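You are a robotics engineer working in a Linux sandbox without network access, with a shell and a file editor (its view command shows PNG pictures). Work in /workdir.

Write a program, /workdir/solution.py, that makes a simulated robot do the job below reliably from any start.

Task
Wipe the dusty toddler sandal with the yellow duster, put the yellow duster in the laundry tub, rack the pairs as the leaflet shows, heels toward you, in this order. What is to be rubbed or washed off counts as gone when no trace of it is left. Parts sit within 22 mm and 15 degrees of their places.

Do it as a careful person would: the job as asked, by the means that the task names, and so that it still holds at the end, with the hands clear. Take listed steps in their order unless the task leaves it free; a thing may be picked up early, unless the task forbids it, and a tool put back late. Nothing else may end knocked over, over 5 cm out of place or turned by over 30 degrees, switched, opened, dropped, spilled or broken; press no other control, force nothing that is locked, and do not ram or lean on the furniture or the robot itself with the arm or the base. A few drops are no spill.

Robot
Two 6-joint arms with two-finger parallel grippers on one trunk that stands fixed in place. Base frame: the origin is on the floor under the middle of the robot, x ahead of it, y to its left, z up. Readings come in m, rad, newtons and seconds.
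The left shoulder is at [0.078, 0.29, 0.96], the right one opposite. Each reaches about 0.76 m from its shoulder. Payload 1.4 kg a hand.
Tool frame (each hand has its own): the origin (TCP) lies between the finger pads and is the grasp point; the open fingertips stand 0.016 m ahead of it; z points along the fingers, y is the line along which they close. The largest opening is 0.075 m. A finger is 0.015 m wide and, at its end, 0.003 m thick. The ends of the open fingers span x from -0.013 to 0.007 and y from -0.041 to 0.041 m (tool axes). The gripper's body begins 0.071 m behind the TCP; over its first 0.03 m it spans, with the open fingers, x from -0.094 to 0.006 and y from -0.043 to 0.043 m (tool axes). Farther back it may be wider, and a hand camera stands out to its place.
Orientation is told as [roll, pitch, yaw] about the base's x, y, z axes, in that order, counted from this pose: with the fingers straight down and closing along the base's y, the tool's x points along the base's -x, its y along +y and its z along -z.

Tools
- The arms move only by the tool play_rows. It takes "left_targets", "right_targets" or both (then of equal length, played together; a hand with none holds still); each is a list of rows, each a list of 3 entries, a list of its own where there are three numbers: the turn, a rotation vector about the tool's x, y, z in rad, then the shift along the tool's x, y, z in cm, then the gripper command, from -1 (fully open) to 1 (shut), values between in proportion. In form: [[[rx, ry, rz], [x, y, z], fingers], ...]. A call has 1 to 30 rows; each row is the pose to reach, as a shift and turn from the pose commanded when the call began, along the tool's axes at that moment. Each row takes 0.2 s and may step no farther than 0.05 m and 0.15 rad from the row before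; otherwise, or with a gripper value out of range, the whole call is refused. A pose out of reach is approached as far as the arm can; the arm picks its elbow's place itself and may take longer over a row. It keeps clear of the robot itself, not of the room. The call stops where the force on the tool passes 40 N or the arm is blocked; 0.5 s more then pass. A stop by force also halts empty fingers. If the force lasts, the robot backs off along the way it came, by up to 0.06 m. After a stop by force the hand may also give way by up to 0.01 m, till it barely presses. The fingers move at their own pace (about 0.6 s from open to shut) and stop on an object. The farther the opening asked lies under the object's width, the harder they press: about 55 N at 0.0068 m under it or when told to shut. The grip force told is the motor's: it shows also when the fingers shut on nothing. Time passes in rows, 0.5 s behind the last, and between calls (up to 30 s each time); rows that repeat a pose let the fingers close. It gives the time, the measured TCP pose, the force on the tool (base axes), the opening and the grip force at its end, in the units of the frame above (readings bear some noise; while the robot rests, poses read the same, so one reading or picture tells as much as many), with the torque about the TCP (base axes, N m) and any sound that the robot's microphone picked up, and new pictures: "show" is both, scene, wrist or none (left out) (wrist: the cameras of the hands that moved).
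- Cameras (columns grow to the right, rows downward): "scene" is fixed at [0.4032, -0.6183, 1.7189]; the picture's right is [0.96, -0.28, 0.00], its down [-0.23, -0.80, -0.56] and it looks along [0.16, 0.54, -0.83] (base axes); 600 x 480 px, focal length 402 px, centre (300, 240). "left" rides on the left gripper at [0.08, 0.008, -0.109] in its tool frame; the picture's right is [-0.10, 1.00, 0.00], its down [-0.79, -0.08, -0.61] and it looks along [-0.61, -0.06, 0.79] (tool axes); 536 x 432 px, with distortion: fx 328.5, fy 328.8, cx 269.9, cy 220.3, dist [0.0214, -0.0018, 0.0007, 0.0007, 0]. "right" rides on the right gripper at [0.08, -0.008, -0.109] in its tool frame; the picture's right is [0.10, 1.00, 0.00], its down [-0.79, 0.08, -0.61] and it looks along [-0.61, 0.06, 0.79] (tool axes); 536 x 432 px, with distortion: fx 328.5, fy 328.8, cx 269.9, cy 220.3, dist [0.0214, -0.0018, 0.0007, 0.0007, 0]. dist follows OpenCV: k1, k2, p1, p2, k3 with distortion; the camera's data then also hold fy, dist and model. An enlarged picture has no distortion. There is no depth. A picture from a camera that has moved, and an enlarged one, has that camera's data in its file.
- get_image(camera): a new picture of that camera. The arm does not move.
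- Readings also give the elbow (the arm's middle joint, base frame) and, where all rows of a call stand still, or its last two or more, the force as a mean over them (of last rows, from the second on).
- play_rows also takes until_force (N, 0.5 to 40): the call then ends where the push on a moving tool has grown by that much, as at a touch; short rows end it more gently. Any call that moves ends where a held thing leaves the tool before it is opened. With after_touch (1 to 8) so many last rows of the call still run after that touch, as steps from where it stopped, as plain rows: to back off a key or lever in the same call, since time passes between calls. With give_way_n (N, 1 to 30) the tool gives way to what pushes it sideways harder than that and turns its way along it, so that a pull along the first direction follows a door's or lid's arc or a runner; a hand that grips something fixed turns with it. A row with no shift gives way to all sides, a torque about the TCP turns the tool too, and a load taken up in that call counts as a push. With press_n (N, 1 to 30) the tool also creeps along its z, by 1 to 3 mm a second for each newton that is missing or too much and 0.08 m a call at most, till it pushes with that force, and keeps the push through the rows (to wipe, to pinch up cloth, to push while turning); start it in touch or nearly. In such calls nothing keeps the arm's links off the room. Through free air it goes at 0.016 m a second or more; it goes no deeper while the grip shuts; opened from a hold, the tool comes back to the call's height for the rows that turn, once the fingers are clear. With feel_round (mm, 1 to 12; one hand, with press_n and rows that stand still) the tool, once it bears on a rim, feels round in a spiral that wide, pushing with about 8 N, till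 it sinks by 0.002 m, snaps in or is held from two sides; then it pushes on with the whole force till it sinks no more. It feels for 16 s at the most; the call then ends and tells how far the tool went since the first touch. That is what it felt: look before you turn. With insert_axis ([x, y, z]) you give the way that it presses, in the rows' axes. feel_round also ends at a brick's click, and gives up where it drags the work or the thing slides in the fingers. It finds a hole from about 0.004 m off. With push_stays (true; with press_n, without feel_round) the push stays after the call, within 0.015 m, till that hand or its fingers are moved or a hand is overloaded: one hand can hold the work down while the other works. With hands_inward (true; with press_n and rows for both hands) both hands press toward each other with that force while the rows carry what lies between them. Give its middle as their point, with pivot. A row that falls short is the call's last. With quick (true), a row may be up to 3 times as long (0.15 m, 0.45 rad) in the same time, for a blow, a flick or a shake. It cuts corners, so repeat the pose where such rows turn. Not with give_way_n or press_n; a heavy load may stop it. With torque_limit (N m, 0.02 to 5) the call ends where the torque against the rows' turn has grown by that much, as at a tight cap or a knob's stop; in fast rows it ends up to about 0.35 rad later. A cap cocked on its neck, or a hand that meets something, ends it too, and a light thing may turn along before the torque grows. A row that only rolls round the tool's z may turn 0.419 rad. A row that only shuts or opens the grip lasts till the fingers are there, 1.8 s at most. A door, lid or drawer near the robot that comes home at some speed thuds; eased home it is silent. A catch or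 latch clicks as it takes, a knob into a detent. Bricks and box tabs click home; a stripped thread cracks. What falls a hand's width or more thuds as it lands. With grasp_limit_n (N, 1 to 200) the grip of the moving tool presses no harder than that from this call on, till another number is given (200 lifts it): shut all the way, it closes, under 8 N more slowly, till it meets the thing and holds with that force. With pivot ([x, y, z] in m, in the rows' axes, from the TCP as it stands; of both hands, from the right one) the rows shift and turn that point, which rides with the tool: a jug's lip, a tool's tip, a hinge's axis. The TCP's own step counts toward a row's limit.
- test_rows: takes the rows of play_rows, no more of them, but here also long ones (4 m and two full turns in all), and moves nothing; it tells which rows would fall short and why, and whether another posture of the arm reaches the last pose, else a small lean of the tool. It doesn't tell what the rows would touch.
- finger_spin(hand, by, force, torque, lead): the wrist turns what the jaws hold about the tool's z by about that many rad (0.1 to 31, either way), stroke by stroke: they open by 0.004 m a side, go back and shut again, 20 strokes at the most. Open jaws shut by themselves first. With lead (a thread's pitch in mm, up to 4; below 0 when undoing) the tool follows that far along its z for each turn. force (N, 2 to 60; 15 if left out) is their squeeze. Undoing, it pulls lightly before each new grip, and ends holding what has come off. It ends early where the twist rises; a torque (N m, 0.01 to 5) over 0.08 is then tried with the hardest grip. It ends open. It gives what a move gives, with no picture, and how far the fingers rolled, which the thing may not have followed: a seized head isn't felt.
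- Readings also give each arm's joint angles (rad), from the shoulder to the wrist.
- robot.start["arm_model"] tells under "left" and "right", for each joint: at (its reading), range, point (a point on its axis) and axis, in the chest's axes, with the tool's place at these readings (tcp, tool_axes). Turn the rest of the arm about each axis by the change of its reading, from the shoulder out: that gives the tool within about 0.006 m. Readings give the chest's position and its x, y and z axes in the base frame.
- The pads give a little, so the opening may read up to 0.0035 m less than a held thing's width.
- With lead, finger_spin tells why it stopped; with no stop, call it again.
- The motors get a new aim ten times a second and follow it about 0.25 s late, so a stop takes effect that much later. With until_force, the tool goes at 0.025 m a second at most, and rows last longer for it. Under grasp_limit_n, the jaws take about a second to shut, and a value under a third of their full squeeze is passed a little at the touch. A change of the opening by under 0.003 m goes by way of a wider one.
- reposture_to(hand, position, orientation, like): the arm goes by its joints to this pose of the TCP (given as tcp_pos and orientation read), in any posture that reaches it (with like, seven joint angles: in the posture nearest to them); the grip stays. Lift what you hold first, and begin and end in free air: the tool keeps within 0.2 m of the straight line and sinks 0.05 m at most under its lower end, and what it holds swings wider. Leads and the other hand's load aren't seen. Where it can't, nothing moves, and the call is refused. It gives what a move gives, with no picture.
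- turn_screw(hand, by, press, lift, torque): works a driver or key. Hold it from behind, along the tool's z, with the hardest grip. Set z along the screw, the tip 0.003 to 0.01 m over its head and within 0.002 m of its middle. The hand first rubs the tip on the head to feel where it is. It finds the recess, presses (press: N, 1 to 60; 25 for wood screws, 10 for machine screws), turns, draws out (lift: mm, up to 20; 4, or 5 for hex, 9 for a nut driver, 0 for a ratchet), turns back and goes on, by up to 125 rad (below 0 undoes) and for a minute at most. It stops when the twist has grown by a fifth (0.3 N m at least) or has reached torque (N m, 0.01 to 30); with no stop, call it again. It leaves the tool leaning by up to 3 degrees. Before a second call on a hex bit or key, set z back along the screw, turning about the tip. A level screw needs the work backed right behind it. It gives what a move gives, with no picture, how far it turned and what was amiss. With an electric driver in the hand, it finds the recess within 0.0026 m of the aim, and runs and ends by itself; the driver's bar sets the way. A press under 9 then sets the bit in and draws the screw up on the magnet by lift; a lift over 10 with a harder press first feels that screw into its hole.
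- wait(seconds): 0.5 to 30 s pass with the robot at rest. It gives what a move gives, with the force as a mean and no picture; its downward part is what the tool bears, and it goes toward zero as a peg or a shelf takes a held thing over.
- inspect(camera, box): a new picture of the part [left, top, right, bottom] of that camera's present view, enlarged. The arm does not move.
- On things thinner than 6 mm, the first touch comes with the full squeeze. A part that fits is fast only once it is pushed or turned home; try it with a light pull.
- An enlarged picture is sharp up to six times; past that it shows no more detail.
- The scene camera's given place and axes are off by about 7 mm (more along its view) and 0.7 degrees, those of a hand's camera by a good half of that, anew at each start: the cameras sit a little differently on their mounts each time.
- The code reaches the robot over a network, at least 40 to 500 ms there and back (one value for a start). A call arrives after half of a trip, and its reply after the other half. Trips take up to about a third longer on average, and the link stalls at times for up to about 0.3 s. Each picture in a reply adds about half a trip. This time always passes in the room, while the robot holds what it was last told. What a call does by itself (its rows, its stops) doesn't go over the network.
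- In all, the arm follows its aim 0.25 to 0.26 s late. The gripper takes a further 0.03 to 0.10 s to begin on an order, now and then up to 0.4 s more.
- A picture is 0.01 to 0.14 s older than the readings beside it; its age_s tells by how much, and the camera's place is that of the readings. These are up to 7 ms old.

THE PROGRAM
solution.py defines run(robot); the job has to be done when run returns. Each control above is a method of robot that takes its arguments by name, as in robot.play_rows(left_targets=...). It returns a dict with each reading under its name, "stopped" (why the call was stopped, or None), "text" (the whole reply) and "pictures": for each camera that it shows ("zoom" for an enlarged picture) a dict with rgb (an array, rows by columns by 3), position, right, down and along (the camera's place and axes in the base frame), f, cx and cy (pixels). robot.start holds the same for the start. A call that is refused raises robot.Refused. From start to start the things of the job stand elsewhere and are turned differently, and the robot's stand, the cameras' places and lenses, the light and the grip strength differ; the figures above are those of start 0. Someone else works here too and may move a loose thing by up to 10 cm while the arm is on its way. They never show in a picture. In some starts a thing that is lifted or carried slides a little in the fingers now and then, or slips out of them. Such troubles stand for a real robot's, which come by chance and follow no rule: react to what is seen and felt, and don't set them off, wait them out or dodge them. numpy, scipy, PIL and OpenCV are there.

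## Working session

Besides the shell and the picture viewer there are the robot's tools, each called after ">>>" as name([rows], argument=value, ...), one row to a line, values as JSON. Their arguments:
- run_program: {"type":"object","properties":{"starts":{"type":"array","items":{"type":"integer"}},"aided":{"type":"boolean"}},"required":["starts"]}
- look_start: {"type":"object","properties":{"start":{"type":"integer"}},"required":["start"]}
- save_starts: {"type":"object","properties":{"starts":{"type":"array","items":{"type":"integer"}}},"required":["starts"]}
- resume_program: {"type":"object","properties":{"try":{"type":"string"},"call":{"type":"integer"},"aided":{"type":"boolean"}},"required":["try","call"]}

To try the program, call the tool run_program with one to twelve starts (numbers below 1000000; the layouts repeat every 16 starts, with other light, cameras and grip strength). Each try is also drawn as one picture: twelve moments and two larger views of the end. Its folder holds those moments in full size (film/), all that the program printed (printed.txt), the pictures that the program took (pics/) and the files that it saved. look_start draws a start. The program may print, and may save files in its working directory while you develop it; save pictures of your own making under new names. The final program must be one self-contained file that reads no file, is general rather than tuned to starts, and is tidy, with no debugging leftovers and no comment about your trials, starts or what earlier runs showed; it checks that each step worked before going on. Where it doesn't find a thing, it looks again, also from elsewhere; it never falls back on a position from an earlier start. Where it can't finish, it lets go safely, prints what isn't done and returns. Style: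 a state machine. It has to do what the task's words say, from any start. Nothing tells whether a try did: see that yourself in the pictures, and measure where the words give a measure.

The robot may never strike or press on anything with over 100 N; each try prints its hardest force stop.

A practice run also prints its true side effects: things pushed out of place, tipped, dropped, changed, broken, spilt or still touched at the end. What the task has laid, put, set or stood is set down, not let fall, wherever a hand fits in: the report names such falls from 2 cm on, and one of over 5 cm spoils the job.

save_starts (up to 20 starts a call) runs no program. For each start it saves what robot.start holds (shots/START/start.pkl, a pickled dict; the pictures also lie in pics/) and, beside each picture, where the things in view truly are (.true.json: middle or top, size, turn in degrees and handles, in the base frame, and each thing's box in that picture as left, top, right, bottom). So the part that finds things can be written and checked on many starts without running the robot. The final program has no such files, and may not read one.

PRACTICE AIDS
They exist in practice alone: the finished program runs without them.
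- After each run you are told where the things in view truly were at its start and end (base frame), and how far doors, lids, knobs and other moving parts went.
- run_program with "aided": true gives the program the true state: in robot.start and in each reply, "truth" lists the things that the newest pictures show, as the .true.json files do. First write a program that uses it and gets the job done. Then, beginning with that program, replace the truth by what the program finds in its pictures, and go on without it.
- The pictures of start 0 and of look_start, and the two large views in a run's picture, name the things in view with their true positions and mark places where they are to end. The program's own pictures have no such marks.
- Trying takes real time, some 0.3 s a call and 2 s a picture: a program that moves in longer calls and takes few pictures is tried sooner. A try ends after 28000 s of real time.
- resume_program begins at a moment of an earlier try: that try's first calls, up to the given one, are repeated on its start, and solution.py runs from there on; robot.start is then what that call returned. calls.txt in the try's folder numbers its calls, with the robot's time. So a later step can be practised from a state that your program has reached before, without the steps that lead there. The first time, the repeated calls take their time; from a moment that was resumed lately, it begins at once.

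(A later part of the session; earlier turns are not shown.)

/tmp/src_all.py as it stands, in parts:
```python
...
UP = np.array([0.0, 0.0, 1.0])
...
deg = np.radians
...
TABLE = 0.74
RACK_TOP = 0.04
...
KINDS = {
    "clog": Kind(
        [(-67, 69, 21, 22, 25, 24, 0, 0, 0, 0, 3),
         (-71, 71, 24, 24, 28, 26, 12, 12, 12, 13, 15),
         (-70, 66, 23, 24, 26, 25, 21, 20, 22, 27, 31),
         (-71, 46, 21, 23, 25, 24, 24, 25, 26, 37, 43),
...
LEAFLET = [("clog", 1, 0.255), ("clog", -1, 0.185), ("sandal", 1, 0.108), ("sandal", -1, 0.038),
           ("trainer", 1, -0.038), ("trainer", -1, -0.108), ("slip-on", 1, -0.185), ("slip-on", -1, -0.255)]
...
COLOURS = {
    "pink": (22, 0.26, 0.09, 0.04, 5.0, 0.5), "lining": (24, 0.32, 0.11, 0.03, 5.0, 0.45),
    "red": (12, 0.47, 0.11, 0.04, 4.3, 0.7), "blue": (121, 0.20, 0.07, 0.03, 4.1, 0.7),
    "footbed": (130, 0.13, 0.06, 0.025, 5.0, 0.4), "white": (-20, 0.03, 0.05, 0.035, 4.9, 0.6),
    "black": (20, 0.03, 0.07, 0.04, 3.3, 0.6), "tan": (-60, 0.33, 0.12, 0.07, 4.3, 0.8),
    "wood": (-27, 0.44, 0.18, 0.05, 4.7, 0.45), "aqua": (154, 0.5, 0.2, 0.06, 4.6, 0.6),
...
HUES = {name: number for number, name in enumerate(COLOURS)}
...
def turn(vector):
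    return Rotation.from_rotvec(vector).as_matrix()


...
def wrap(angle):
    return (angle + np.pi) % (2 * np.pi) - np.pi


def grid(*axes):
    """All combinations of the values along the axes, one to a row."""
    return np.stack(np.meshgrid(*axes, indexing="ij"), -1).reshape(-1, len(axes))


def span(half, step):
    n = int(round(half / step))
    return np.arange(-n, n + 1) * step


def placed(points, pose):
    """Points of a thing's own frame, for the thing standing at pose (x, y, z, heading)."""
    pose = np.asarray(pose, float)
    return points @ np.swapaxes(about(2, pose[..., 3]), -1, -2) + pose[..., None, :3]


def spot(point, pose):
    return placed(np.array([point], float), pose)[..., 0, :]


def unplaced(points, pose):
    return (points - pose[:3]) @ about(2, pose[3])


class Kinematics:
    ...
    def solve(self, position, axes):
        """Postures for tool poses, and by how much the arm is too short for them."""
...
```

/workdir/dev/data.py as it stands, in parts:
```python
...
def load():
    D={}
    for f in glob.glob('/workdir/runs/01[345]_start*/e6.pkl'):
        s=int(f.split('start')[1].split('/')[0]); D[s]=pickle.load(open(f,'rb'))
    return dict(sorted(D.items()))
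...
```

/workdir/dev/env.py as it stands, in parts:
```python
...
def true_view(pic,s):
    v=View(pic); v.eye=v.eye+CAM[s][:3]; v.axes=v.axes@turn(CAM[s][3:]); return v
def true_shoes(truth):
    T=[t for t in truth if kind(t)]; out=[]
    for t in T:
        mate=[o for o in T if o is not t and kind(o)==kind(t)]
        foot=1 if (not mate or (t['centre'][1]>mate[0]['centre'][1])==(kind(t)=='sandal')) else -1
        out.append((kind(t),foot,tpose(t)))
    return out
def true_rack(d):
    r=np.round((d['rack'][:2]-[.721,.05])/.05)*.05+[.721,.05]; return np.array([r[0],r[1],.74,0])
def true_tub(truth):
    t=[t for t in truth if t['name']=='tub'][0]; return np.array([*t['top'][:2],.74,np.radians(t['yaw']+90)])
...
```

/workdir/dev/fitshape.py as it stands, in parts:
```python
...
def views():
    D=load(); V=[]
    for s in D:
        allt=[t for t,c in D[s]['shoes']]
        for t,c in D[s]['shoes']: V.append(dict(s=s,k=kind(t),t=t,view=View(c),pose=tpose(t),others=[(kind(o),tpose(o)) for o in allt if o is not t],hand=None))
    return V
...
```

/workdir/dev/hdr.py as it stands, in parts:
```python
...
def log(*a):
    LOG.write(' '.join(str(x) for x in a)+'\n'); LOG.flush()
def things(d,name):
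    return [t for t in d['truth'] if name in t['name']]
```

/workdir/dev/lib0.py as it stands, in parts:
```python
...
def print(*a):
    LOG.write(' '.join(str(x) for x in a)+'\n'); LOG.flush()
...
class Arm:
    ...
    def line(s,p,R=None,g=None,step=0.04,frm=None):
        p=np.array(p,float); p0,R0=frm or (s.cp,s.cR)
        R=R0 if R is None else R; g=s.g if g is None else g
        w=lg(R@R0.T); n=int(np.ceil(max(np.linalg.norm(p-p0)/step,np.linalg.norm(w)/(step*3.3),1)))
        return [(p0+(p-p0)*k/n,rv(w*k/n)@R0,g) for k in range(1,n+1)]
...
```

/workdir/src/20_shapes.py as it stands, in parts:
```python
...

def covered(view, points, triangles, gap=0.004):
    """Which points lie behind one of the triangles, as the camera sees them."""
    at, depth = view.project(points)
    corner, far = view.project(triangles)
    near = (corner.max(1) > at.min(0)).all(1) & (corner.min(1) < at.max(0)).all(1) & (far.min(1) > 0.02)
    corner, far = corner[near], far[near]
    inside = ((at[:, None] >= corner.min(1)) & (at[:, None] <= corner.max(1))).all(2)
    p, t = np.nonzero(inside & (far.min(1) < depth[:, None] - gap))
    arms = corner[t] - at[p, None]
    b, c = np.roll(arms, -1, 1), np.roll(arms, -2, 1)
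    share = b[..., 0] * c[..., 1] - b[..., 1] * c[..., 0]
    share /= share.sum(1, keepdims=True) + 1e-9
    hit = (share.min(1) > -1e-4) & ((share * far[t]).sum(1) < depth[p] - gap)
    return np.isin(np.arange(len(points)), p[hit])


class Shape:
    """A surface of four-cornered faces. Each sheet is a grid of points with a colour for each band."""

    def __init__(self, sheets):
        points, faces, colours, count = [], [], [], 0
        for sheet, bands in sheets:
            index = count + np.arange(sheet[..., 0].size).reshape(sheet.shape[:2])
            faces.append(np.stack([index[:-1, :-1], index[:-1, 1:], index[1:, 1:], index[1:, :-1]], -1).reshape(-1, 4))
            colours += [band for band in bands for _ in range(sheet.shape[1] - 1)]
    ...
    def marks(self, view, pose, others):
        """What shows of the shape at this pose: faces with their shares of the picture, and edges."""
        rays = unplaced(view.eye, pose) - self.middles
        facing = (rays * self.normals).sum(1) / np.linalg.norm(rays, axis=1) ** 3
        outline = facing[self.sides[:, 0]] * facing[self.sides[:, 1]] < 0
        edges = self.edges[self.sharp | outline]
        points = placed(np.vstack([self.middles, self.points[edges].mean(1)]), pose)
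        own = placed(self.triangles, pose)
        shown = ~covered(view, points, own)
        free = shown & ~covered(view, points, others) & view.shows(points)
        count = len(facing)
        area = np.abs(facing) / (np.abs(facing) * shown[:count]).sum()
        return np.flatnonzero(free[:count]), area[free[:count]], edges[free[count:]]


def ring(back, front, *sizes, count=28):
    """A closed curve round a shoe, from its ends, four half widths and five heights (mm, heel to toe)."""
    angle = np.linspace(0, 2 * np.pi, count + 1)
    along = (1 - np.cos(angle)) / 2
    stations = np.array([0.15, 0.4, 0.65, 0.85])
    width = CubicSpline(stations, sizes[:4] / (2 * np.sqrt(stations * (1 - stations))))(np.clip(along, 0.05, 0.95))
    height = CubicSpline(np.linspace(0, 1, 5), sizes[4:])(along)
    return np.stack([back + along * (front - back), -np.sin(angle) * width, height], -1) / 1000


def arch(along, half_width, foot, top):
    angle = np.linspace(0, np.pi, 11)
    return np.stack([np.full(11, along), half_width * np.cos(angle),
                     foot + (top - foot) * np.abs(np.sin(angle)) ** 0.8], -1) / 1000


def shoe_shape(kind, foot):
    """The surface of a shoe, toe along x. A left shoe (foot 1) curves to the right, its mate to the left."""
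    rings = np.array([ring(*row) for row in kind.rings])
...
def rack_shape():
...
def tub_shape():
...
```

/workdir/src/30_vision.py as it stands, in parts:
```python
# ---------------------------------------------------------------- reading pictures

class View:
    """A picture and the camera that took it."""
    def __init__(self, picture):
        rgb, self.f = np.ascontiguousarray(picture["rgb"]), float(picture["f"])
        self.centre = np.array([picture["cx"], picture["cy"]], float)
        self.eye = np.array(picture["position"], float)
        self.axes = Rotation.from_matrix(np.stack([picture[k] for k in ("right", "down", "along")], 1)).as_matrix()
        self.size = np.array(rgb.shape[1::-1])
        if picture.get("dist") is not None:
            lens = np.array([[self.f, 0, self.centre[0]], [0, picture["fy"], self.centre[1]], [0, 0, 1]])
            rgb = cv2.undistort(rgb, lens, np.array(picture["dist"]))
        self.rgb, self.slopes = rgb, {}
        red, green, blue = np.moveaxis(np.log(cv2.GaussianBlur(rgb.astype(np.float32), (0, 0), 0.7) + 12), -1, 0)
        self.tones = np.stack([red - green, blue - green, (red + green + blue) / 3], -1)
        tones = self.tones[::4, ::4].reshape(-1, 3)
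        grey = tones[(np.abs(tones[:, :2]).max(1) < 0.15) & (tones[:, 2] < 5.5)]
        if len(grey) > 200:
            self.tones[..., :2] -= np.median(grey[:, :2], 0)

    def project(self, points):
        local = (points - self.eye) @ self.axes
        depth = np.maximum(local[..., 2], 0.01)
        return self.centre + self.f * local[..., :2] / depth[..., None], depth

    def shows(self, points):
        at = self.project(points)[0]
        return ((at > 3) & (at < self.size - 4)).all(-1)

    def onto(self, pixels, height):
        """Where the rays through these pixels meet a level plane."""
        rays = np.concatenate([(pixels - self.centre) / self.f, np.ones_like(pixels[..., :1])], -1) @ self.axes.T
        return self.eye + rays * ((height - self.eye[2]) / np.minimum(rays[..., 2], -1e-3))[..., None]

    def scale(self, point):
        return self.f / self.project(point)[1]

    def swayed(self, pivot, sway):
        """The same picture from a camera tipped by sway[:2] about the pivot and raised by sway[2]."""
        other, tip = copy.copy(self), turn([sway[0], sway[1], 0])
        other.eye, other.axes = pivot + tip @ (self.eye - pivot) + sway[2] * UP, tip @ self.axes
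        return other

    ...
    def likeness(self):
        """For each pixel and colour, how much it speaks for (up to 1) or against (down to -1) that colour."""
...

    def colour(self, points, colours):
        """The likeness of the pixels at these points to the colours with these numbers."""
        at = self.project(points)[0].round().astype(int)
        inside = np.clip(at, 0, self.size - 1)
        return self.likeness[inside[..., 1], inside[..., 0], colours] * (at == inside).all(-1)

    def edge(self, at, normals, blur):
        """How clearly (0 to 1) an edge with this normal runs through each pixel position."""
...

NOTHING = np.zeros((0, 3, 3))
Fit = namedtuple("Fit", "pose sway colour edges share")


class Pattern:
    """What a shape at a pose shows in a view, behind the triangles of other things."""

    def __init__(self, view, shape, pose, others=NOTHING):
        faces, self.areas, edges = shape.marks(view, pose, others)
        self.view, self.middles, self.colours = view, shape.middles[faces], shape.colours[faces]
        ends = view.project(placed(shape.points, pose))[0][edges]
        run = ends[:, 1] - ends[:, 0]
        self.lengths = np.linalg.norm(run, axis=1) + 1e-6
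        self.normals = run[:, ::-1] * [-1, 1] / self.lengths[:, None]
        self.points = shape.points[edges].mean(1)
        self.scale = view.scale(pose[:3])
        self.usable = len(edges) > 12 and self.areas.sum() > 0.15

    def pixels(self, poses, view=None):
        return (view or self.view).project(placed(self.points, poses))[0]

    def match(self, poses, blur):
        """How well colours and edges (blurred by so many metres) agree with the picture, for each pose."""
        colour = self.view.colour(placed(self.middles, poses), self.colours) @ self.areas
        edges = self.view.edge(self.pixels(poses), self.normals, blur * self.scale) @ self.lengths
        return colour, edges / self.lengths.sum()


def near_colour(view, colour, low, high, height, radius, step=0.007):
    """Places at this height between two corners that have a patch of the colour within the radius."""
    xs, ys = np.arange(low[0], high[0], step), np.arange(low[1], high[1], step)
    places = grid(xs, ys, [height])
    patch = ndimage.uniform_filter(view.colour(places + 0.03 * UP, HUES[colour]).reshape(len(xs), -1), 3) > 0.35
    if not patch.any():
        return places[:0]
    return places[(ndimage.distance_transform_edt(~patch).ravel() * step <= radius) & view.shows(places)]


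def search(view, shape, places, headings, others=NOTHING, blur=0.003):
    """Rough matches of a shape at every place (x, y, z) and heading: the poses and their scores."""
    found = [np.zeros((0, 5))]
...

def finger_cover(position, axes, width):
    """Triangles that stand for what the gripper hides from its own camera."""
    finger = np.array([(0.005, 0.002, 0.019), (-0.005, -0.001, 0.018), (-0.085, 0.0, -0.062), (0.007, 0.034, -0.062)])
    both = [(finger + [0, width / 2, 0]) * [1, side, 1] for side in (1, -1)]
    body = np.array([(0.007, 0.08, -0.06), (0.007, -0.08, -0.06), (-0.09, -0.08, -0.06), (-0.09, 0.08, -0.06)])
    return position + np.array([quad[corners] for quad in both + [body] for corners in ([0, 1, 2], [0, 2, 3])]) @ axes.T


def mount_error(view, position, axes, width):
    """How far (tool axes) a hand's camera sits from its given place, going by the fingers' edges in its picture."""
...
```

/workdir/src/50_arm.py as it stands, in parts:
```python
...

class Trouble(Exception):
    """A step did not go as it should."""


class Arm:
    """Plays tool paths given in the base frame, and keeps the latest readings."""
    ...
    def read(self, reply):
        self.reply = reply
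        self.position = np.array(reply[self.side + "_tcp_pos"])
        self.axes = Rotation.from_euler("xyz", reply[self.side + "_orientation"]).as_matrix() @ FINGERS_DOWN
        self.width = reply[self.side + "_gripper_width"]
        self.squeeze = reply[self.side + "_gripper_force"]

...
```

```bash
cd /workdir
python3 - <<'EOF'
s=open('src/30_vision.py').read()
a=s.index("NOTHING = np.zeros"); b=s.index("def finger_cover")
mid='''NOTHING = np.zeros((0, 3, 3))
Fit = namedtuple("Fit", "pose colour edges share")


def merit(fit):
    return fit.colour + 2 * fit.edges


class Pattern:
    """What a shape at a pose shows in a view, behind the triangles of other things."""

    def __init__(self, view, shape, pose, others=NOTHING):
        faces, self.areas, edges = shape.marks(view, pose, others)
        self.middles, self.colours = shape.middles[faces], shape.colours[faces]
        ends = view.project(placed(shape.points, pose))[0][edges]
        run = ends[:, 1] - ends[:, 0]
        self.lengths = np.linalg.norm(run, axis=1) + 1e-6
        self.normals = run[:, ::-1] * [-1, 1] / self.lengths[:, None]
        self.points = shape.points[edges].mean(1)
        self.usable = len(edges) > 10 and self.areas.sum() > 0.1
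        self.scale = np.median(view.scale(placed(self.points, pose))) if self.usable else 0.0

    def match(self, view, put, blur):
        """How well colours and edges (blurred by so many metres) agree with the picture, where `put` takes them."""
        colour = view.colour(put(self.middles), self.colours) @ self.areas
        edges = view.edge(view.project(put(self.points))[0], self.normals, blur * self.scale) @ self.lengths
        return colour, edges / self.lengths.sum()

    def rate(self, view, pose):
        if not self.usable:
            return Fit(pose, 0.0, 0.0, 0.0)
        colour, edges = self.match(view, lambda points: placed(points, pose[None]), 0.0007)
        return Fit(pose, colour[0] / self.areas.sum(), edges[0], self.areas.sum())

    def pulls(self, view, at, reach):
        """For each piece of edge, the way (mm) to the nearest clear edge in the picture, and its weight."""
        per_mm, steps = self.scale / 1000, span(reach, reach / 12)
        clear = view.edge(at + (steps * per_mm)[:, None, None] * self.normals, self.normals, 0.25 * reach * per_mm)
        best = (clear * np.exp(-1.4 * (steps / reach) ** 2)[:, None]).argmax(0)
        trust = clear[best, np.arange(len(best))] ** 2 / (1 + (3 * steps[best] / reach) ** 2)
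        return steps[best], np.minimum(self.lengths / per_mm, 12) / 15 * trust


def patterns(view, shapes, poses, others=NOTHING):
    solids = [placed(shape.triangles, pose) for shape, pose in zip(shapes, poses)]
    return [Pattern(view, shape, pose, np.vstack([others] + solids[:i] + solids[i + 1:]))
            for i, (shape, pose) in enumerate(zip(shapes, poses))]


def near_colour(view, colour, places, radius):
    """Those of a grid of places (rows, columns, xyz) that have a patch of the colour within the radius."""
    patch = ndimage.uniform_filter(view.colour(places + 0.03 * UP, HUES[colour]), 3) > 0.35
    step = np.linalg.norm(places[1, 0, :2] - places[0, 0, :2])
    return places[(ndimage.distance_transform_edt(~patch) * step <= radius) & view.shows(places) & patch.any()]


def search(view, shape, places, headings, others=NOTHING, count=6, apart=0.025):
    """The best rough matches of a shape among these places (x, y, z) and headings, no two of them alike."""
    found = [np.zeros((0, 5))]
    tiles = np.floor(places[:, :2] / 0.09)
    for tile in np.unique(tiles, axis=0):
        part = places[(tiles == tile).all(1)]
        for heading in headings:
            pattern = Pattern(view, shape, np.r_[part.mean(0), heading], others)
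            if pattern.usable:
                poses = np.c_[part, np.full(len(part), heading)]
                colour, edges = pattern.match(view, lambda points: placed(points, poses), 0.0035)
                found.append(np.c_[poses, colour + 2 * edges])
    found, best = np.vstack(found), []
    while len(best) < count and len(found):
        best.append(found[found[:, 4].argmax(), :4])
        found = found[(np.linalg.norm(found[:, :3] - best[-1][:3], axis=1) > apart)
                      | (np.cos(found[:, 3] - best[-1][3]) < 0.7)]
    return best


def adjust(view, shapes, poses, give, sway_give, sway, others, reaches):
    """Pull the edges of shapes onto those of the picture, looking so many mm far in turn.

    Each shape may shift and turn by about `give`, and the camera may sway by about `sway_give`.
    """
    stiffness = np.r_[sway_give, np.tile([give[0], give[0], give[1]], len(shapes))] ** -2.0
    state = np.r_[sway, np.zeros(3 * len(shapes))]
    free = np.eye(4)[[0, 1, 3]]
    for number, reach in enumerate((*reaches, None)):
        camera, now = view.swayed(state[:6]), poses + state[6:].reshape(-1, 3) @ free
        if number % 3 == 0 or reach is None:
            seen = patterns(camera, shapes, now, others)
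        if reach is None:
            return state[:6], [pattern.rate(camera, pose) for pattern, pose in zip(seen, now)]
        normal, pull = np.diag(stiffness), -stiffness * state
        cameras = [view.swayed(state[:6] + 1e-4 * unit) for unit in np.eye(6)]
        for i, pattern in enumerate(seen):
            if pattern.usable:
                points = placed(pattern.points, now[i])
                at = camera.project(points)[0]
                moved = [other.project(points)[0] for other in cameras]
                moved += list(camera.project(placed(pattern.points, now[i] + 1e-4 * free))[0])
                slopes = ((np.array(moved) - at) * pattern.normals).sum(2) * 1e7 / pattern.scale
                ways, weights = pattern.pulls(camera, at, reach)
                index = np.r_[0:6, 6 + 3 * i:9 + 3 * i]
                normal[np.ix_(index, index)] += (slopes * weights) @ slopes.T
                pull[index] += (slopes * weights) @ ways
        state += np.linalg.solve(normal, pull)


def refine(view, shape, pose, others=NOTHING, reaches=(7, 5, 4, 3, 2, 1.5)):
    """The fit of one shape near a pose, in the picture of a camera whose place is taken as given."""
    return adjust(view, [shape], np.array([pose]), (0.03, 0.4), np.full(6, 1e-6), np.zeros(6), others, reaches)[1][0]


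def find_camera(view, shapes, poses, give, sway_give):
    """By how much a camera is swayed from its given place, going by things at about known poses; and their fits."""
    random = np.random.default_rng(0)
    seen = [(pattern, pose) for pattern, pose in zip(patterns(view, shapes, poses), poses) if pattern.usable]
    sways = random.normal(size=(1500, 6)) * sway_give * 1.3
    for blur, scatter in ((0.006, 0.35), (0.004, 0.2), (0.0025, 0.0)):
        scores = -0.01 * ((sways / sway_give) ** 2).sum(1)
        for pattern, pose in seen:
            colour, edges = pattern.match(view, lambda points: view.unswayed(placed(points, pose), sways), blur)
            scores += (colour / pattern.areas.sum() + 2 * edges) * min(1, pattern.lengths.sum() / 500)
        best = sways[np.argsort(-scores)[:20]]
        sways = np.vstack([best, np.repeat(best, 30, 0) + random.normal(size=(600, 6)) * sway_give * scatter])
    return adjust(view, shapes, poses, give, sway_give, best[0], NOTHING, (7, 5, 4, 3, 3, 2, 2, 1.5))


'''
s=s[:a]+mid+s[b:]
a=s.index("    def swayed"); b=s.index("    def colour(self")
s=s[:a]+'''    def swayed(self, sway):
        """The same picture from a camera shifted by sway[:3] and turned by sway[3:] about the pivot."""
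        other, tip = copy.copy(self), turn(sway[3:])
        other.eye, other.axes = self.pivot + sway[:3] + tip @ (self.eye - self.pivot), tip @ self.axes
        return other

    def unswayed(self, points, sways):
        """Where the points would have to be to look as they do from each of the swayed cameras."""
        return self.pivot + (points - self.pivot - sways[:, None, :3]) @ turn(sways[:, 3:])

    def hide(self, triangles):
        """Leave out of all matching what lies behind these triangles."""
        for corners in self.project(triangles)[0].round().astype(np.int32):
            cv2.fillConvexPoly(self.hidden, corners, 1)

    def colour_likeness(self):
        """For each pixel and colour, how much it speaks for (up to 1) or against (down to -1) that colour."""
        red, blue, light = np.moveaxis(self.tones, -1, 0).copy()
        odds = []
        for hue, saturation, spread, across, brightness, bright_spread in COLOURS.values():
            c, s = float(np.cos(deg(hue))), float(np.sin(deg(hue)))
            off = 1 + (((c * red + s * blue - saturation) / spread) ** 2 + ((c * blue - s * red) / across) ** 2
                       + ((light - brightness) / bright_spread) ** 2) / 6
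            odds.append(0.01 + 1 / (spread * across * bright_spread * np.sqrt(off) * (off * off) ** 2))
        odds = np.array(odds)
        usual = (odds[HUES["table"]] + odds.mean(0)) / 2
        odds[HUES["footbed"]] += odds[HUES["dust"]]
        glare = self.rgb.min(2) > 240
        return np.clip(np.log(odds / usual) / 2.5, -1, 1) * (1 - 0.8 * glare.astype(np.float32))

'''+s[b:]
s=s.replace("self.likeness[inside[..., 1], inside[..., 0], colours]","self.likeness[colours, inside[..., 1], inside[..., 0]]")
s=s.replace("""            self.tones[..., :2] -= np.median(grey[:, :2], 0)
""","""            self.tones[..., :2] -= np.median(grey[:, :2], 0)
        self.likeness = self.colour_likeness()
        self.yellow = ndimage.binary_opening((self.likeness[HUES["yellow"]] > 0.5) & (self.tones[..., 1] < -0.7))
        self.hidden = cv2.dilate(self.yellow.astype(np.uint8), np.ones((5, 5)))
        self.pivot = self.eye
""")
s=s.replace("""        at = self.project(points)[0]
        return ((at > 3) & (at < self.size - 4)).all(-1)
""","""        at = self.project(points)[0].round().astype(int)
        inside = np.clip(at, 8, self.size - 9)
        return (at == inside).all(-1) & (self.hidden[inside[..., 1], inside[..., 0]] == 0)
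""")
open('src/30_vision.py','w').write(s)
s=open('src/20_shapes.py').read()
s=s.replace("""        own = placed(self.triangles, pose)
        shown = ~covered(view, points, own)
        free = shown & ~covered(view, points, others) & view.shows(points)
""","""        free = view.shows(points)
        if not free.any():
            return np.zeros(0, int), np.zeros(0), edges[:0]
        shown = ~covered(view, points, placed(self.triangles, pose))
        free &= shown & ~covered(view, points, others)
""")
a=s.index("def covered"); b=s.index("class Shape")
s=s[:a]+'''def covered(view, points, triangles, gap=0.004):
    """Which points lie behind one of the triangles, as the camera sees them."""
    at, depth = view.project(points)
    corners, far = view.project(np.swapaxes(triangles, 0, 1))
    low, high, nearest = corners.min(0).T, corners.max(0).T, far.min(0)
    near = np.flatnonzero((high[0] > at[:, 0].min()) & (low[0] < at[:, 0].max()) & (high[1] > at[:, 1].min())
                          & (low[1] < at[:, 1].max()) & (nearest > 0.02))
    p, t = np.nonzero((at[:, :1] >= low[0, near]) & (at[:, :1] <= high[0, near]) & (at[:, 1:] >= low[1, near])
                      & (at[:, 1:] <= high[1, near]) & (nearest[near] < depth[:, None] - gap))
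    arms = corners[:, near[t]] - at[p]
    b, c = arms[[1, 2, 0]], arms[[2, 0, 1]]
    share = b[..., 0] * c[..., 1] - b[..., 1] * c[..., 0]
    share /= share.sum(0) + 1e-9
    hit = (share.min(0) > -1e-4) & ((share * far[:, near[t]]).sum(0) < depth[p] - gap)
    return np.bincount(p[hit], minlength=len(points)) > 0


'''+s[b:]
s=s.replace('''        return np.flatnonzero(free[:count]), area[free[:count]], edges[free[count:]]
''','''        return np.flatnonzero(free[:count]), area[free[:count]], edges[free[count:]]

    @cached_property
    def field(self):
        """Distances from the shape, taken as solid down to the ground: a grid's corner, its step, the values."""
        low, high = self.points.min(0) - 0.06, self.points.max(0) + 0.06
        low[2] = 0
        step = max(0.002, (high - low).max() / 160)
        size = np.ceil((high - low) / step).astype(int)
        tops = np.full(size[:2], -1, np.float32)
        corners = self.points[self.faces]
        for face in corners[np.argsort(corners[..., 2].max(1))]:
            cv2.fillConvexPoly(tops, ((face - low) / step).round().astype(np.int32)[:, 1::-1].copy(), face[:, 2].max())
        above = np.arange(size[2]) * step > np.where(tops > 0, tops, -1)[..., None]
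        return low, step, (ndimage.distance_transform_edt(above) * step).astype(np.float32)

    def distance(self, points):
        low, step, values = self.field
        index = np.clip(((points - low) / step + 0.5).astype(int), 0, np.array(values.shape) - 1)
        return values[index[..., 0], index[..., 1], index[..., 2]]
''')
s+='''def block_shape(half_length, half_width, height, colour):
    """A rounded block, for things that only have to be kept clear of."""
    angle = np.linspace(0, 2 * np.pi, 25)
    outline = np.stack([np.cos(angle), np.sin(angle), 0 * angle], -1)
    outline *= [half_length, half_width, 0] / (outline ** 4).sum(1, keepdims=True) ** 0.25
    return Shape([(np.array([outline, outline + height * UP, 0 * outline + height * UP]), [colour] * 2)])


'''
open('src/20_shapes.py','w').write(s)
EOF
cat > src/40_scene.py <<'EOF'
# ---------------------------------------------------------------- where the things are

class Trouble(Exception):
    """A step did not go as it should."""


class Thing:
    """A thing's shape and its pose (x, y, z, heading) as the scene camera has it; None while not known."""

    def __init__(self, name, shape):
        self.name, self.shape, self.pose, self.merit = name, shape, None, 0.0

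    @property
    def solid(self):
        return placed(self.shape.triangles, self.pose)

    def distance(self, points):
        return self.shape.distance(unplaced(points, self.pose))


class Shoe(Thing):
    def __init__(self, kind, foot, place):
        super().__init__(f"{'left' if foot > 0 else 'right'} {kind}", shoe_shape(KINDS[kind], foot))
        self.kind, self.foot, self.place = KINDS[kind], foot, place


class Scene:
    """Finds the things of the job with the scene camera, and keeps track of them."""

    def __init__(self, robot):
        self.robot = robot
        self.camera = View(robot.start["pictures"]["scene"])
        self.rack, self.tub = Thing("rack", rack_shape()), Thing("tub", tub_shape())
        self.leaflet = Thing("leaflet", block_shape(0.1, 0.36, 0.26, "white"))
        self.duster = Thing("duster", block_shape(0.06, 0.06, 0.03, "yellow"))
        self.shoes = [Shoe(*step) for step in LEAFLET]
        self.cloth = np.zeros((0, 3))
        self.ground = np.zeros((0, 2))
        self.views = []

    def known(self, *but):
        """The things with a modelled look whose poses are known."""
        return [t for t in (self.rack, self.tub, *self.shoes) if t.pose is not None and t not in but]

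    def obstacles(self, *but):
        return self.known(*but) + [t for t in (self.leaflet, self.duster) if t.pose is not None and t not in but]

    def solids(self, *but):
        return np.vstack([NOTHING] + [thing.solid for thing in self.known(*but)])

    def goal(self, shoe):
        return np.r_[spot((-0.0034, shoe.place, RACK_TOP), self.rack.pose), self.rack.pose[3]]

    def floor(self, points):
        """The height of what bears a thing at these places: the rack, the tub or the table."""
        height = np.full(points.shape[:-1], TABLE)
        for thing, half, top in ((self.rack, (0.086, 0.3), RACK_TOP), (self.tub, (0.09, 0.083), 0.004)):
            if thing.pose is not None:
                height[(np.abs(unplaced(points, thing.pose)[..., :2]) < half).all(-1)] += top
        return height

    def places(self, xs, ys):
        """A grid of places given in the rack's axes, each at the height of what lies there."""
        places = placed(grid(xs, ys, [0.0]), self.rack.pose)
        places[:, 2] = self.floor(places)
        return places.reshape(len(xs), len(ys), 3)

    def zoom(self, points):
        """An enlarged picture of the part of the scene that holds these points."""
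        at, full = self.camera.project(points)[0], self.camera.size
        size = np.ceil(full * np.clip((np.ptp(at, axis=0) / full).max(), 1 / 7, 1)).astype(int)
        corner = np.clip((at.min(0) + at.max(0) - size) / 2, 0, full - size).astype(int)
        reply = self.robot.inspect(camera="scene", box=[*corner.tolist(), *(corner + size).tolist()])
        return View(reply["pictures"]["zoom"])

    def close_up(self, pose):
        return self.zoom(pose[:3] + grid([-0.09, 0.09], [-0.09, 0.09], [0.0, 0.05]))

    def best_view(self, pose):
        return min(self.views, key=lambda view: np.abs(view.project(pose[:3] + 0.02 * UP)[0] / view.size - 0.5).max())

    def survey(self):
        """Look at the whole table and bring all poses up to date."""
        if self.rack.pose is None:
            self.find_rack()
        self.views = [self.zoom(placed(grid([-0.3, 0.08], [-0.06 * end, 0.6 * end], [0.0, 0.07]), self.rack.pose))
                      for end in (1, -1)]
        self.follow_rack()
        self.find_duster()
        for thing in self.known(self.rack):
            fit = refine(self.best_view(thing.pose), thing.shape, thing.pose, self.solids(thing))
            thing.pose = fit.pose if merit(fit) > max(thing.merit - 0.15, 1.2) else None
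        if self.tub.pose is None:
            self.find_tub()
        self.find_shoes()
        if not len(self.ground) and all(shoe.pose is not None for shoe in self.shoes):
            feet = [placed(t.shape.points * 0.9, t.pose)[:, :2] for t in self.known()] + [self.cloth[:, :2]]
            self.ground = cv2.convexHull(np.vstack(feet).astype(np.float32))[:, 0]

    def find_rack(self):
        view = View(self.robot.get_image(camera="scene")["pictures"]["scene"])
        xs, ys = np.arange(0.35, 1.0, 0.008), span(0.45, 0.008)
        places = near_colour(view, "wood", grid(xs, ys, [TABLE]).reshape(len(xs), -1, 3), 0.01)
        starts = search(view, self.rack.shape, places, deg(span(24, 3)), count=4, apart=0.02)
        fit = max((refine(view, self.rack.shape, pose) for pose in starts), key=merit, default=None)
        if fit is None or merit(fit) < 1.4:
            raise Trouble("the rack is not to be seen")
        self.rack.pose = fit.pose

    def follow_rack(self):
        """Fit the rack in both views. Its slats repeat, so the poses one slat to each side are tried too."""
        tries = []
        for slats in (0, 1, -1):
            start = np.r_[spot((0, 0.0356 * slats, 0), self.rack.pose), self.rack.pose[3]]
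            fits = [refine(view, self.rack.shape, start, self.solids(self.rack)) for view in self.views]
            tries.append(np.average([np.r_[fit.pose, merit(fit)] for fit in fits], 0, [fit.share + 1e-6 for fit in fits]))
            if self.rack.merit and np.linalg.norm(tries[0][:2] - self.rack.pose[:2]) < 0.003:
                break
        best = max(tries, key=lambda row: row[4])
        if best[4] < 1.2:
            self.rack.pose, self.rack.merit = None, 0.0
            raise Trouble("the rack is not where it was")
        self.rack.pose, self.rack.merit = best[:4], best[4]
        self.leaflet.pose = np.r_[spot((0.225, 0, 0), self.rack.pose), self.rack.pose[3]]

    def find_tub(self):
        fits = []
        for view in self.views:
            places = near_colour(view, "aqua", self.places(span(0.3, 0.01), span(0.7, 0.01)), 0.07)
            starts = search(view, self.tub.shape, places[places[:, 2] == TABLE], deg(np.arange(-80, 91, 10)), count=4)
            fits += [refine(view, self.tub.shape, pose, self.solids()) for pose in starts]
        fit = max((fit for fit in fits if fit.share > 0.4 and merit(fit) > 1.3), key=merit, default=None)
        if fit:
            self.tub.pose, self.tub.merit = fit.pose, merit(fit)

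    def find_duster(self):
        """The duster is the largest yellow patch; `cloth` holds points of it."""
        patches = []
        for view in self.views:
            labels, count = ndimage.label(view.yellow)
            for label in np.flatnonzero(np.bincount(labels.ravel())[1:] > 80) + 1:
                pixels = np.argwhere(labels == label)[::3, ::-1].astype(float)
                height = np.median(self.floor(view.onto(pixels, TABLE + 0.03))) + 0.013
                points = view.onto(pixels, height)
                if np.linalg.norm(points.mean(0) - self.rack.pose[:3]) < 0.75:
                    patches.append((len(points) / view.scale(points.mean(0)) ** 2, points))
        self.cloth = max(patches, key=lambda patch: patch[0], default=(0, np.zeros((0, 3))))[1]
        self.duster.pose = np.r_[self.cloth.mean(0) - 0.013 * UP, 0.0] if len(self.cloth) else None

    def find_shoes(self):
        """Search for the shoes whose poses are not known, taking the clearest first, then fit them closely."""
        missing = [shoe for shoe in self.shoes if shoe.pose is None]
        places = self.places(np.arange(-0.34, 0.2, 0.007), span(0.68, 0.007))
        for _ in range(2):
            fits = []
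            for shoe in {shoe.kind.colour + shoe.name[-4:]: shoe for shoe in missing if shoe.pose is None}.values():
                for view in self.views:
                    near = near_colour(view, shoe.kind.colour, places, 0.035)
                    near = near[self.vacant(near, 0.012) & [self.best_view(place) is view for place in near]]
                    starts = search(view, shoe.shape, near, deg(np.arange(0, 360, 15)), self.solids())
                    fits += [(refine(view, shoe.shape, pose, self.solids()), shoe.kind) for pose in starts]
            for fit, kind in sorted(fits, key=lambda pair: -merit(pair[0])):
                shoe = next((shoe for shoe in missing if shoe.kind is kind and shoe.pose is None), None)
                spine = placed(grid(span(0.05, 0.025), [0], [0.02]), fit.pose)
                if shoe and merit(fit) > 1.25 and fit.share > 0.35 and self.vacant(spine, 0.008).all():
                    shoe.pose = fit.pose
        found = [shoe for shoe in missing if shoe.pose is not None]
        leftness = {shoe: self.examine(shoe) for shoe in found}
        for left, right in zip(self.shoes[::2], self.shoes[1::2]):
            if left in found and right in found and leftness[left] < leftness[right]:
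                left.pose, right.pose = right.pose, left.pose
        for shoe in found:
            if shoe.pose is not None:
                fit = refine(self.best_view(shoe.pose), shoe.shape, shoe.pose, self.solids(shoe), (3, 2, 1.5))
                shoe.pose, shoe.merit = fit.pose, merit(fit)

    def vacant(self, points, margin):
        free = np.ones(len(points), bool)
        for shoe in self.known(self.rack, self.tub):
            free &= shoe.distance(points) > margin
        return free

    def examine(self, shoe):
        """Fit a shoe afresh in a close-up. Tells how much better a left shoe fits there than a right one."""
        view, others = self.close_up(shoe.pose), self.solids(shoe)
        places = shoe.pose[:3] + grid(span(0.03, 0.005), span(0.03, 0.005), [0])
        starts = [shoe.pose] + search(view, shoe.shape, places, deg(np.arange(0, 360, 15)), others, 4, 0.012)
        shoe.pose = max((refine(view, shoe.shape, pose, others) for pose in starts), key=merit).pose
        pair = [mate for mate in self.shoes if mate.kind is shoe.kind]
        left, right = (refine(view, mate.shape, shoe.pose, others, (3, 2, 1.5, 1.5)) for mate in pair)
        return left.edges - right.edges


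EOF
python3 - <<'EOF'
s=open('/workdir/src/50_arm.py').read()
s=s.replace('''class Trouble(Exception):
    """A step did not go as it should."""


''',''); open('/workdir/src/50_arm.py','w').write(s)
EOF
cat > dev/t_survey.py <<'EOF'
UPTO='5'
exec(open('/workdir/dev/env.py').read())
import time
D=load()
class Fake:
    def __init__(s,d): s.d=d; s.start={'pictures':{'scene':d['scene']}}
    def get_image(s,camera): return s.start
    def inspect(s,camera,box):
        c=s.d['scene']; mid=(np.array([box[0]+box[2],box[1]+box[3]])/2-[c['cx'],c['cy']])/c['f']
        L=s.d['halves'] if box[2]-box[0]>.42*c['f']/1.2 and s.n<2 else [p for t,p in s.d['shoes']]; s.n+=1
        return {'pictures':{'zoom':min(L,key=lambda p:np.linalg.norm((np.array([300-p['cx'],240-p['cy']])/p['f'])-mid))}}
def surveyed(s):
    f=Fake(D[s]); f.n=0; sc=Scene(f); ex=sc.examine; sc.left={}
    def examine(sh): r=ex(sh); sc.left[tuple(sh.pose[:2])]=r; return r
    sc.examine=examine; sc.survey(); return sc
if __name__=='__main__':
  for s in eval(sys.argv[1]):
    t0=time.time(); sc=surveyed(s); d=D[s]; tv=true_view(d['scene'],s); line=[]
    def err(th,p):
        if th.pose is None: return 'NONE'
        e=sc.camera.onto(tv.project(p[:3])[0],TABLE); h=sc.camera.onto(tv.project(spot((.05,0,0),p))[0],TABLE)-e
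        return f"{np.linalg.norm(th.pose[:2]-e[:2])*1000:.0f}/{np.degrees(wrap((th.pose[3]-np.arctan2(h[1],h[0]))*(2 if th is sc.tub else 1))):.0f}/{th.merit:.1f}"
    TS={(k,f):p for k,f,p in true_shoes(d['truth'])}; L=[]
    for sh,(k,f,_) in zip(sc.shoes,LEAFLET):
        line.append(err(sh,TS[k,f]))
        L.append(0 if sh.pose is None else round(100*f*min(sc.left.items(),key=lambda x:np.linalg.norm(x[0]-sh.pose[:2]))[1]))
    print(s,err(sc.rack,true_rack(d)),err(sc.tub,true_tub(d['truth'])),*line,L,(sc.duster.pose-sc.rack.pose)[:2].round(3),round(time.time()-t0),flush=True)
    pickle.dump([t.pose for t in [sc.rack,sc.tub,sc.duster]+sc.shoes],open(f'/tmp/poses{s}.pkl','wb'))
EOF
export OMP_NUM_THREADS=1; python3 dev/t_survey.py 'range(0,8)' > /tmp/o1 2>&1 & sleep 1; python3 dev/t_survey.py 'range(8,16)' > /tmp/o2 2>&1; wait; cat /tmp/o1 /tmp/o2
```

```text
0 1/0/2.4 8/-0/1.9 0/-2/2.2 2/2/2.3 2/-3/2.1 1/2/2.3 1/1/1.8 1/1/2.2 454/-158/2.1 456/158/2.3 [5, 2, 2, 12, 10, 7, -1, 3] [0.001 0.375] 23
1 1/-0/2.0 5/-176/1.6 1/-1/2.2 4/1/2.1 1/0/2.0 2/3/2.1 2/-0/1.7 0/-1/2.2 2/1/1.4 3/3/2.3 [5, -3, 8, -1, -1, 3, 1, 3] [0.    0.381] 22
2 2/-0/2.3 2/-2/2.2 1/0/2.0 1/2/2.4 1/0/2.0 1/-1/2.1 1/0/1.7 5/9/1.5 0/-2/1.8 2/-1/2.0 [3, 10, 8, 8, 13, 0, 6, 9] [-0.002  0.379] 21
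3 2/-0/2.5 3/1/2.3 2/0/2.0 1/1/2.5 0/-1/2.2 2/-2/2.1 1/-1/1.9 1/0/2.0 0/-2/1.9 1/-1/2.1 [6, 7, 8, -1, 11, 5, 8, 0] [-0.002  0.389] 22
4 5/0/2.5 3/3/2.2 1/-3/2.3 1/-1/2.4 1/0/2.1 1/0/2.3 1/1/2.2 1/-0/2.4 1/1/1.7 1/2/2.6 [6, 13, 11, 8, 6, 8, 2, 2] [-0.005  0.388] 20
5 1/-1/2.4 2/3/2.0 1/-0/2.3 3/2/2.4 0/-0/2.2 0/1/2.2 1/-1/1.7 4/-4/2.0 2/2/2.1 3/-1/2.0 [0, 4, 5, 8, 10, -4, 3, -1] [-0.001  0.389] 24
6 4/-0/2.3 3/-5/2.2 1/0/2.3 0/-0/2.4 1/2/1.8 1/1/1.8 1/0/1.9 1/-2/2.1 3/-1/1.7 1/-1/2.5 [6, 11, 12, 6, 2, 9, -2, 5] [-0.005  0.388] 21
7 2/0/2.4 2/6/2.2 1/-1/2.1 1/1/2.3 1/-1/2.2 1/-1/2.1 3/-5/1.5 1/1/2.0 1/3/2.1 2/-2/2.0 [2, 6, 10, 4, 6, 13, 8, -1] [0.001 0.389] 22
8 2/0/2.5 4/-1/2.4 3/-5/2.0 1/2/2.5 2/2/2.0 1/1/2.3 1/0/2.3 1/-0/2.2 0/-1/2.1 1/0/2.5 [-4, 9, 3, 10, 5, 6, 6, 6] [-0.005  0.391] 22
9 1/-0/2.5 1/2/2.4 2/1/2.1 1/1/2.3 2/-3/2.3 1/1/2.1 1/-1/1.8 1/2/2.1 1/1/2.4 0/1/2.2 [4, 4, 5, 11, 11, 9, 11, 9] [-0.001  0.377] 20
10 2/-0/2.0 10/-172/1.7 300/158/2.3 296/-161/2.0 218/-4/2.1 217/3/1.9 2/2/1.7 1/0/2.3 378/-12/2.3 NONE [3, 2, 2, -1, 0, 5, -1, 0] [0.002 0.38 ] 23
11 3/-0/2.2 11/178/2.1 1/-1/2.3 0/0/2.5 1/1/2.3 3/5/1.8 1/-1/1.6 2/-0/2.1 2/1/1.9 1/-1/2.2 [-3, 8, 4, 3, 5, -5, 1, 1] [-0.004  0.393] 23
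12 3/-0/2.2 4/5/2.1 1/-2/2.2 1/1/2.3 1/-1/1.8 1/-1/2.2 516/-0/2.1 517/-2/1.8 381/-170/2.2 NONE [4, 6, 8, 5, -5, 5, -1, 0] [-0.002  0.396] 23
13 1/-0/2.3 3/9/2.1 319/81/2.3 314/-82/1.9 1/-1/2.1 1/-2/2.2 1/0/1.6 7/16/1.4 2/3/2.2 1/-1/2.0 [2, -2, 1, 1, 6, 2, 1, 3] [0.002 0.381] 22
14 3/0/2.3 0/-4/2.0 2/-1/2.3 0/-0/2.5 0/-2/1.9 1/0/2.0 1/-1/2.0 1/0/2.3 1/1/1.7 0/1/2.6 [-2, 5, 4, 8, 0, 4, -1, 4] [-0.007  0.398] 22
15 2/1/2.3 3/6/2.1 1/-1/2.4 1/-2/2.5 1/-1/2.0 1/1/2.2 2/-0/2.0 1/1/2.3 1/-2/1.6 1/-1/2.6 [7, 17, -4, 5, 4, 0, 2, 12] [0.    0.398] 21
```

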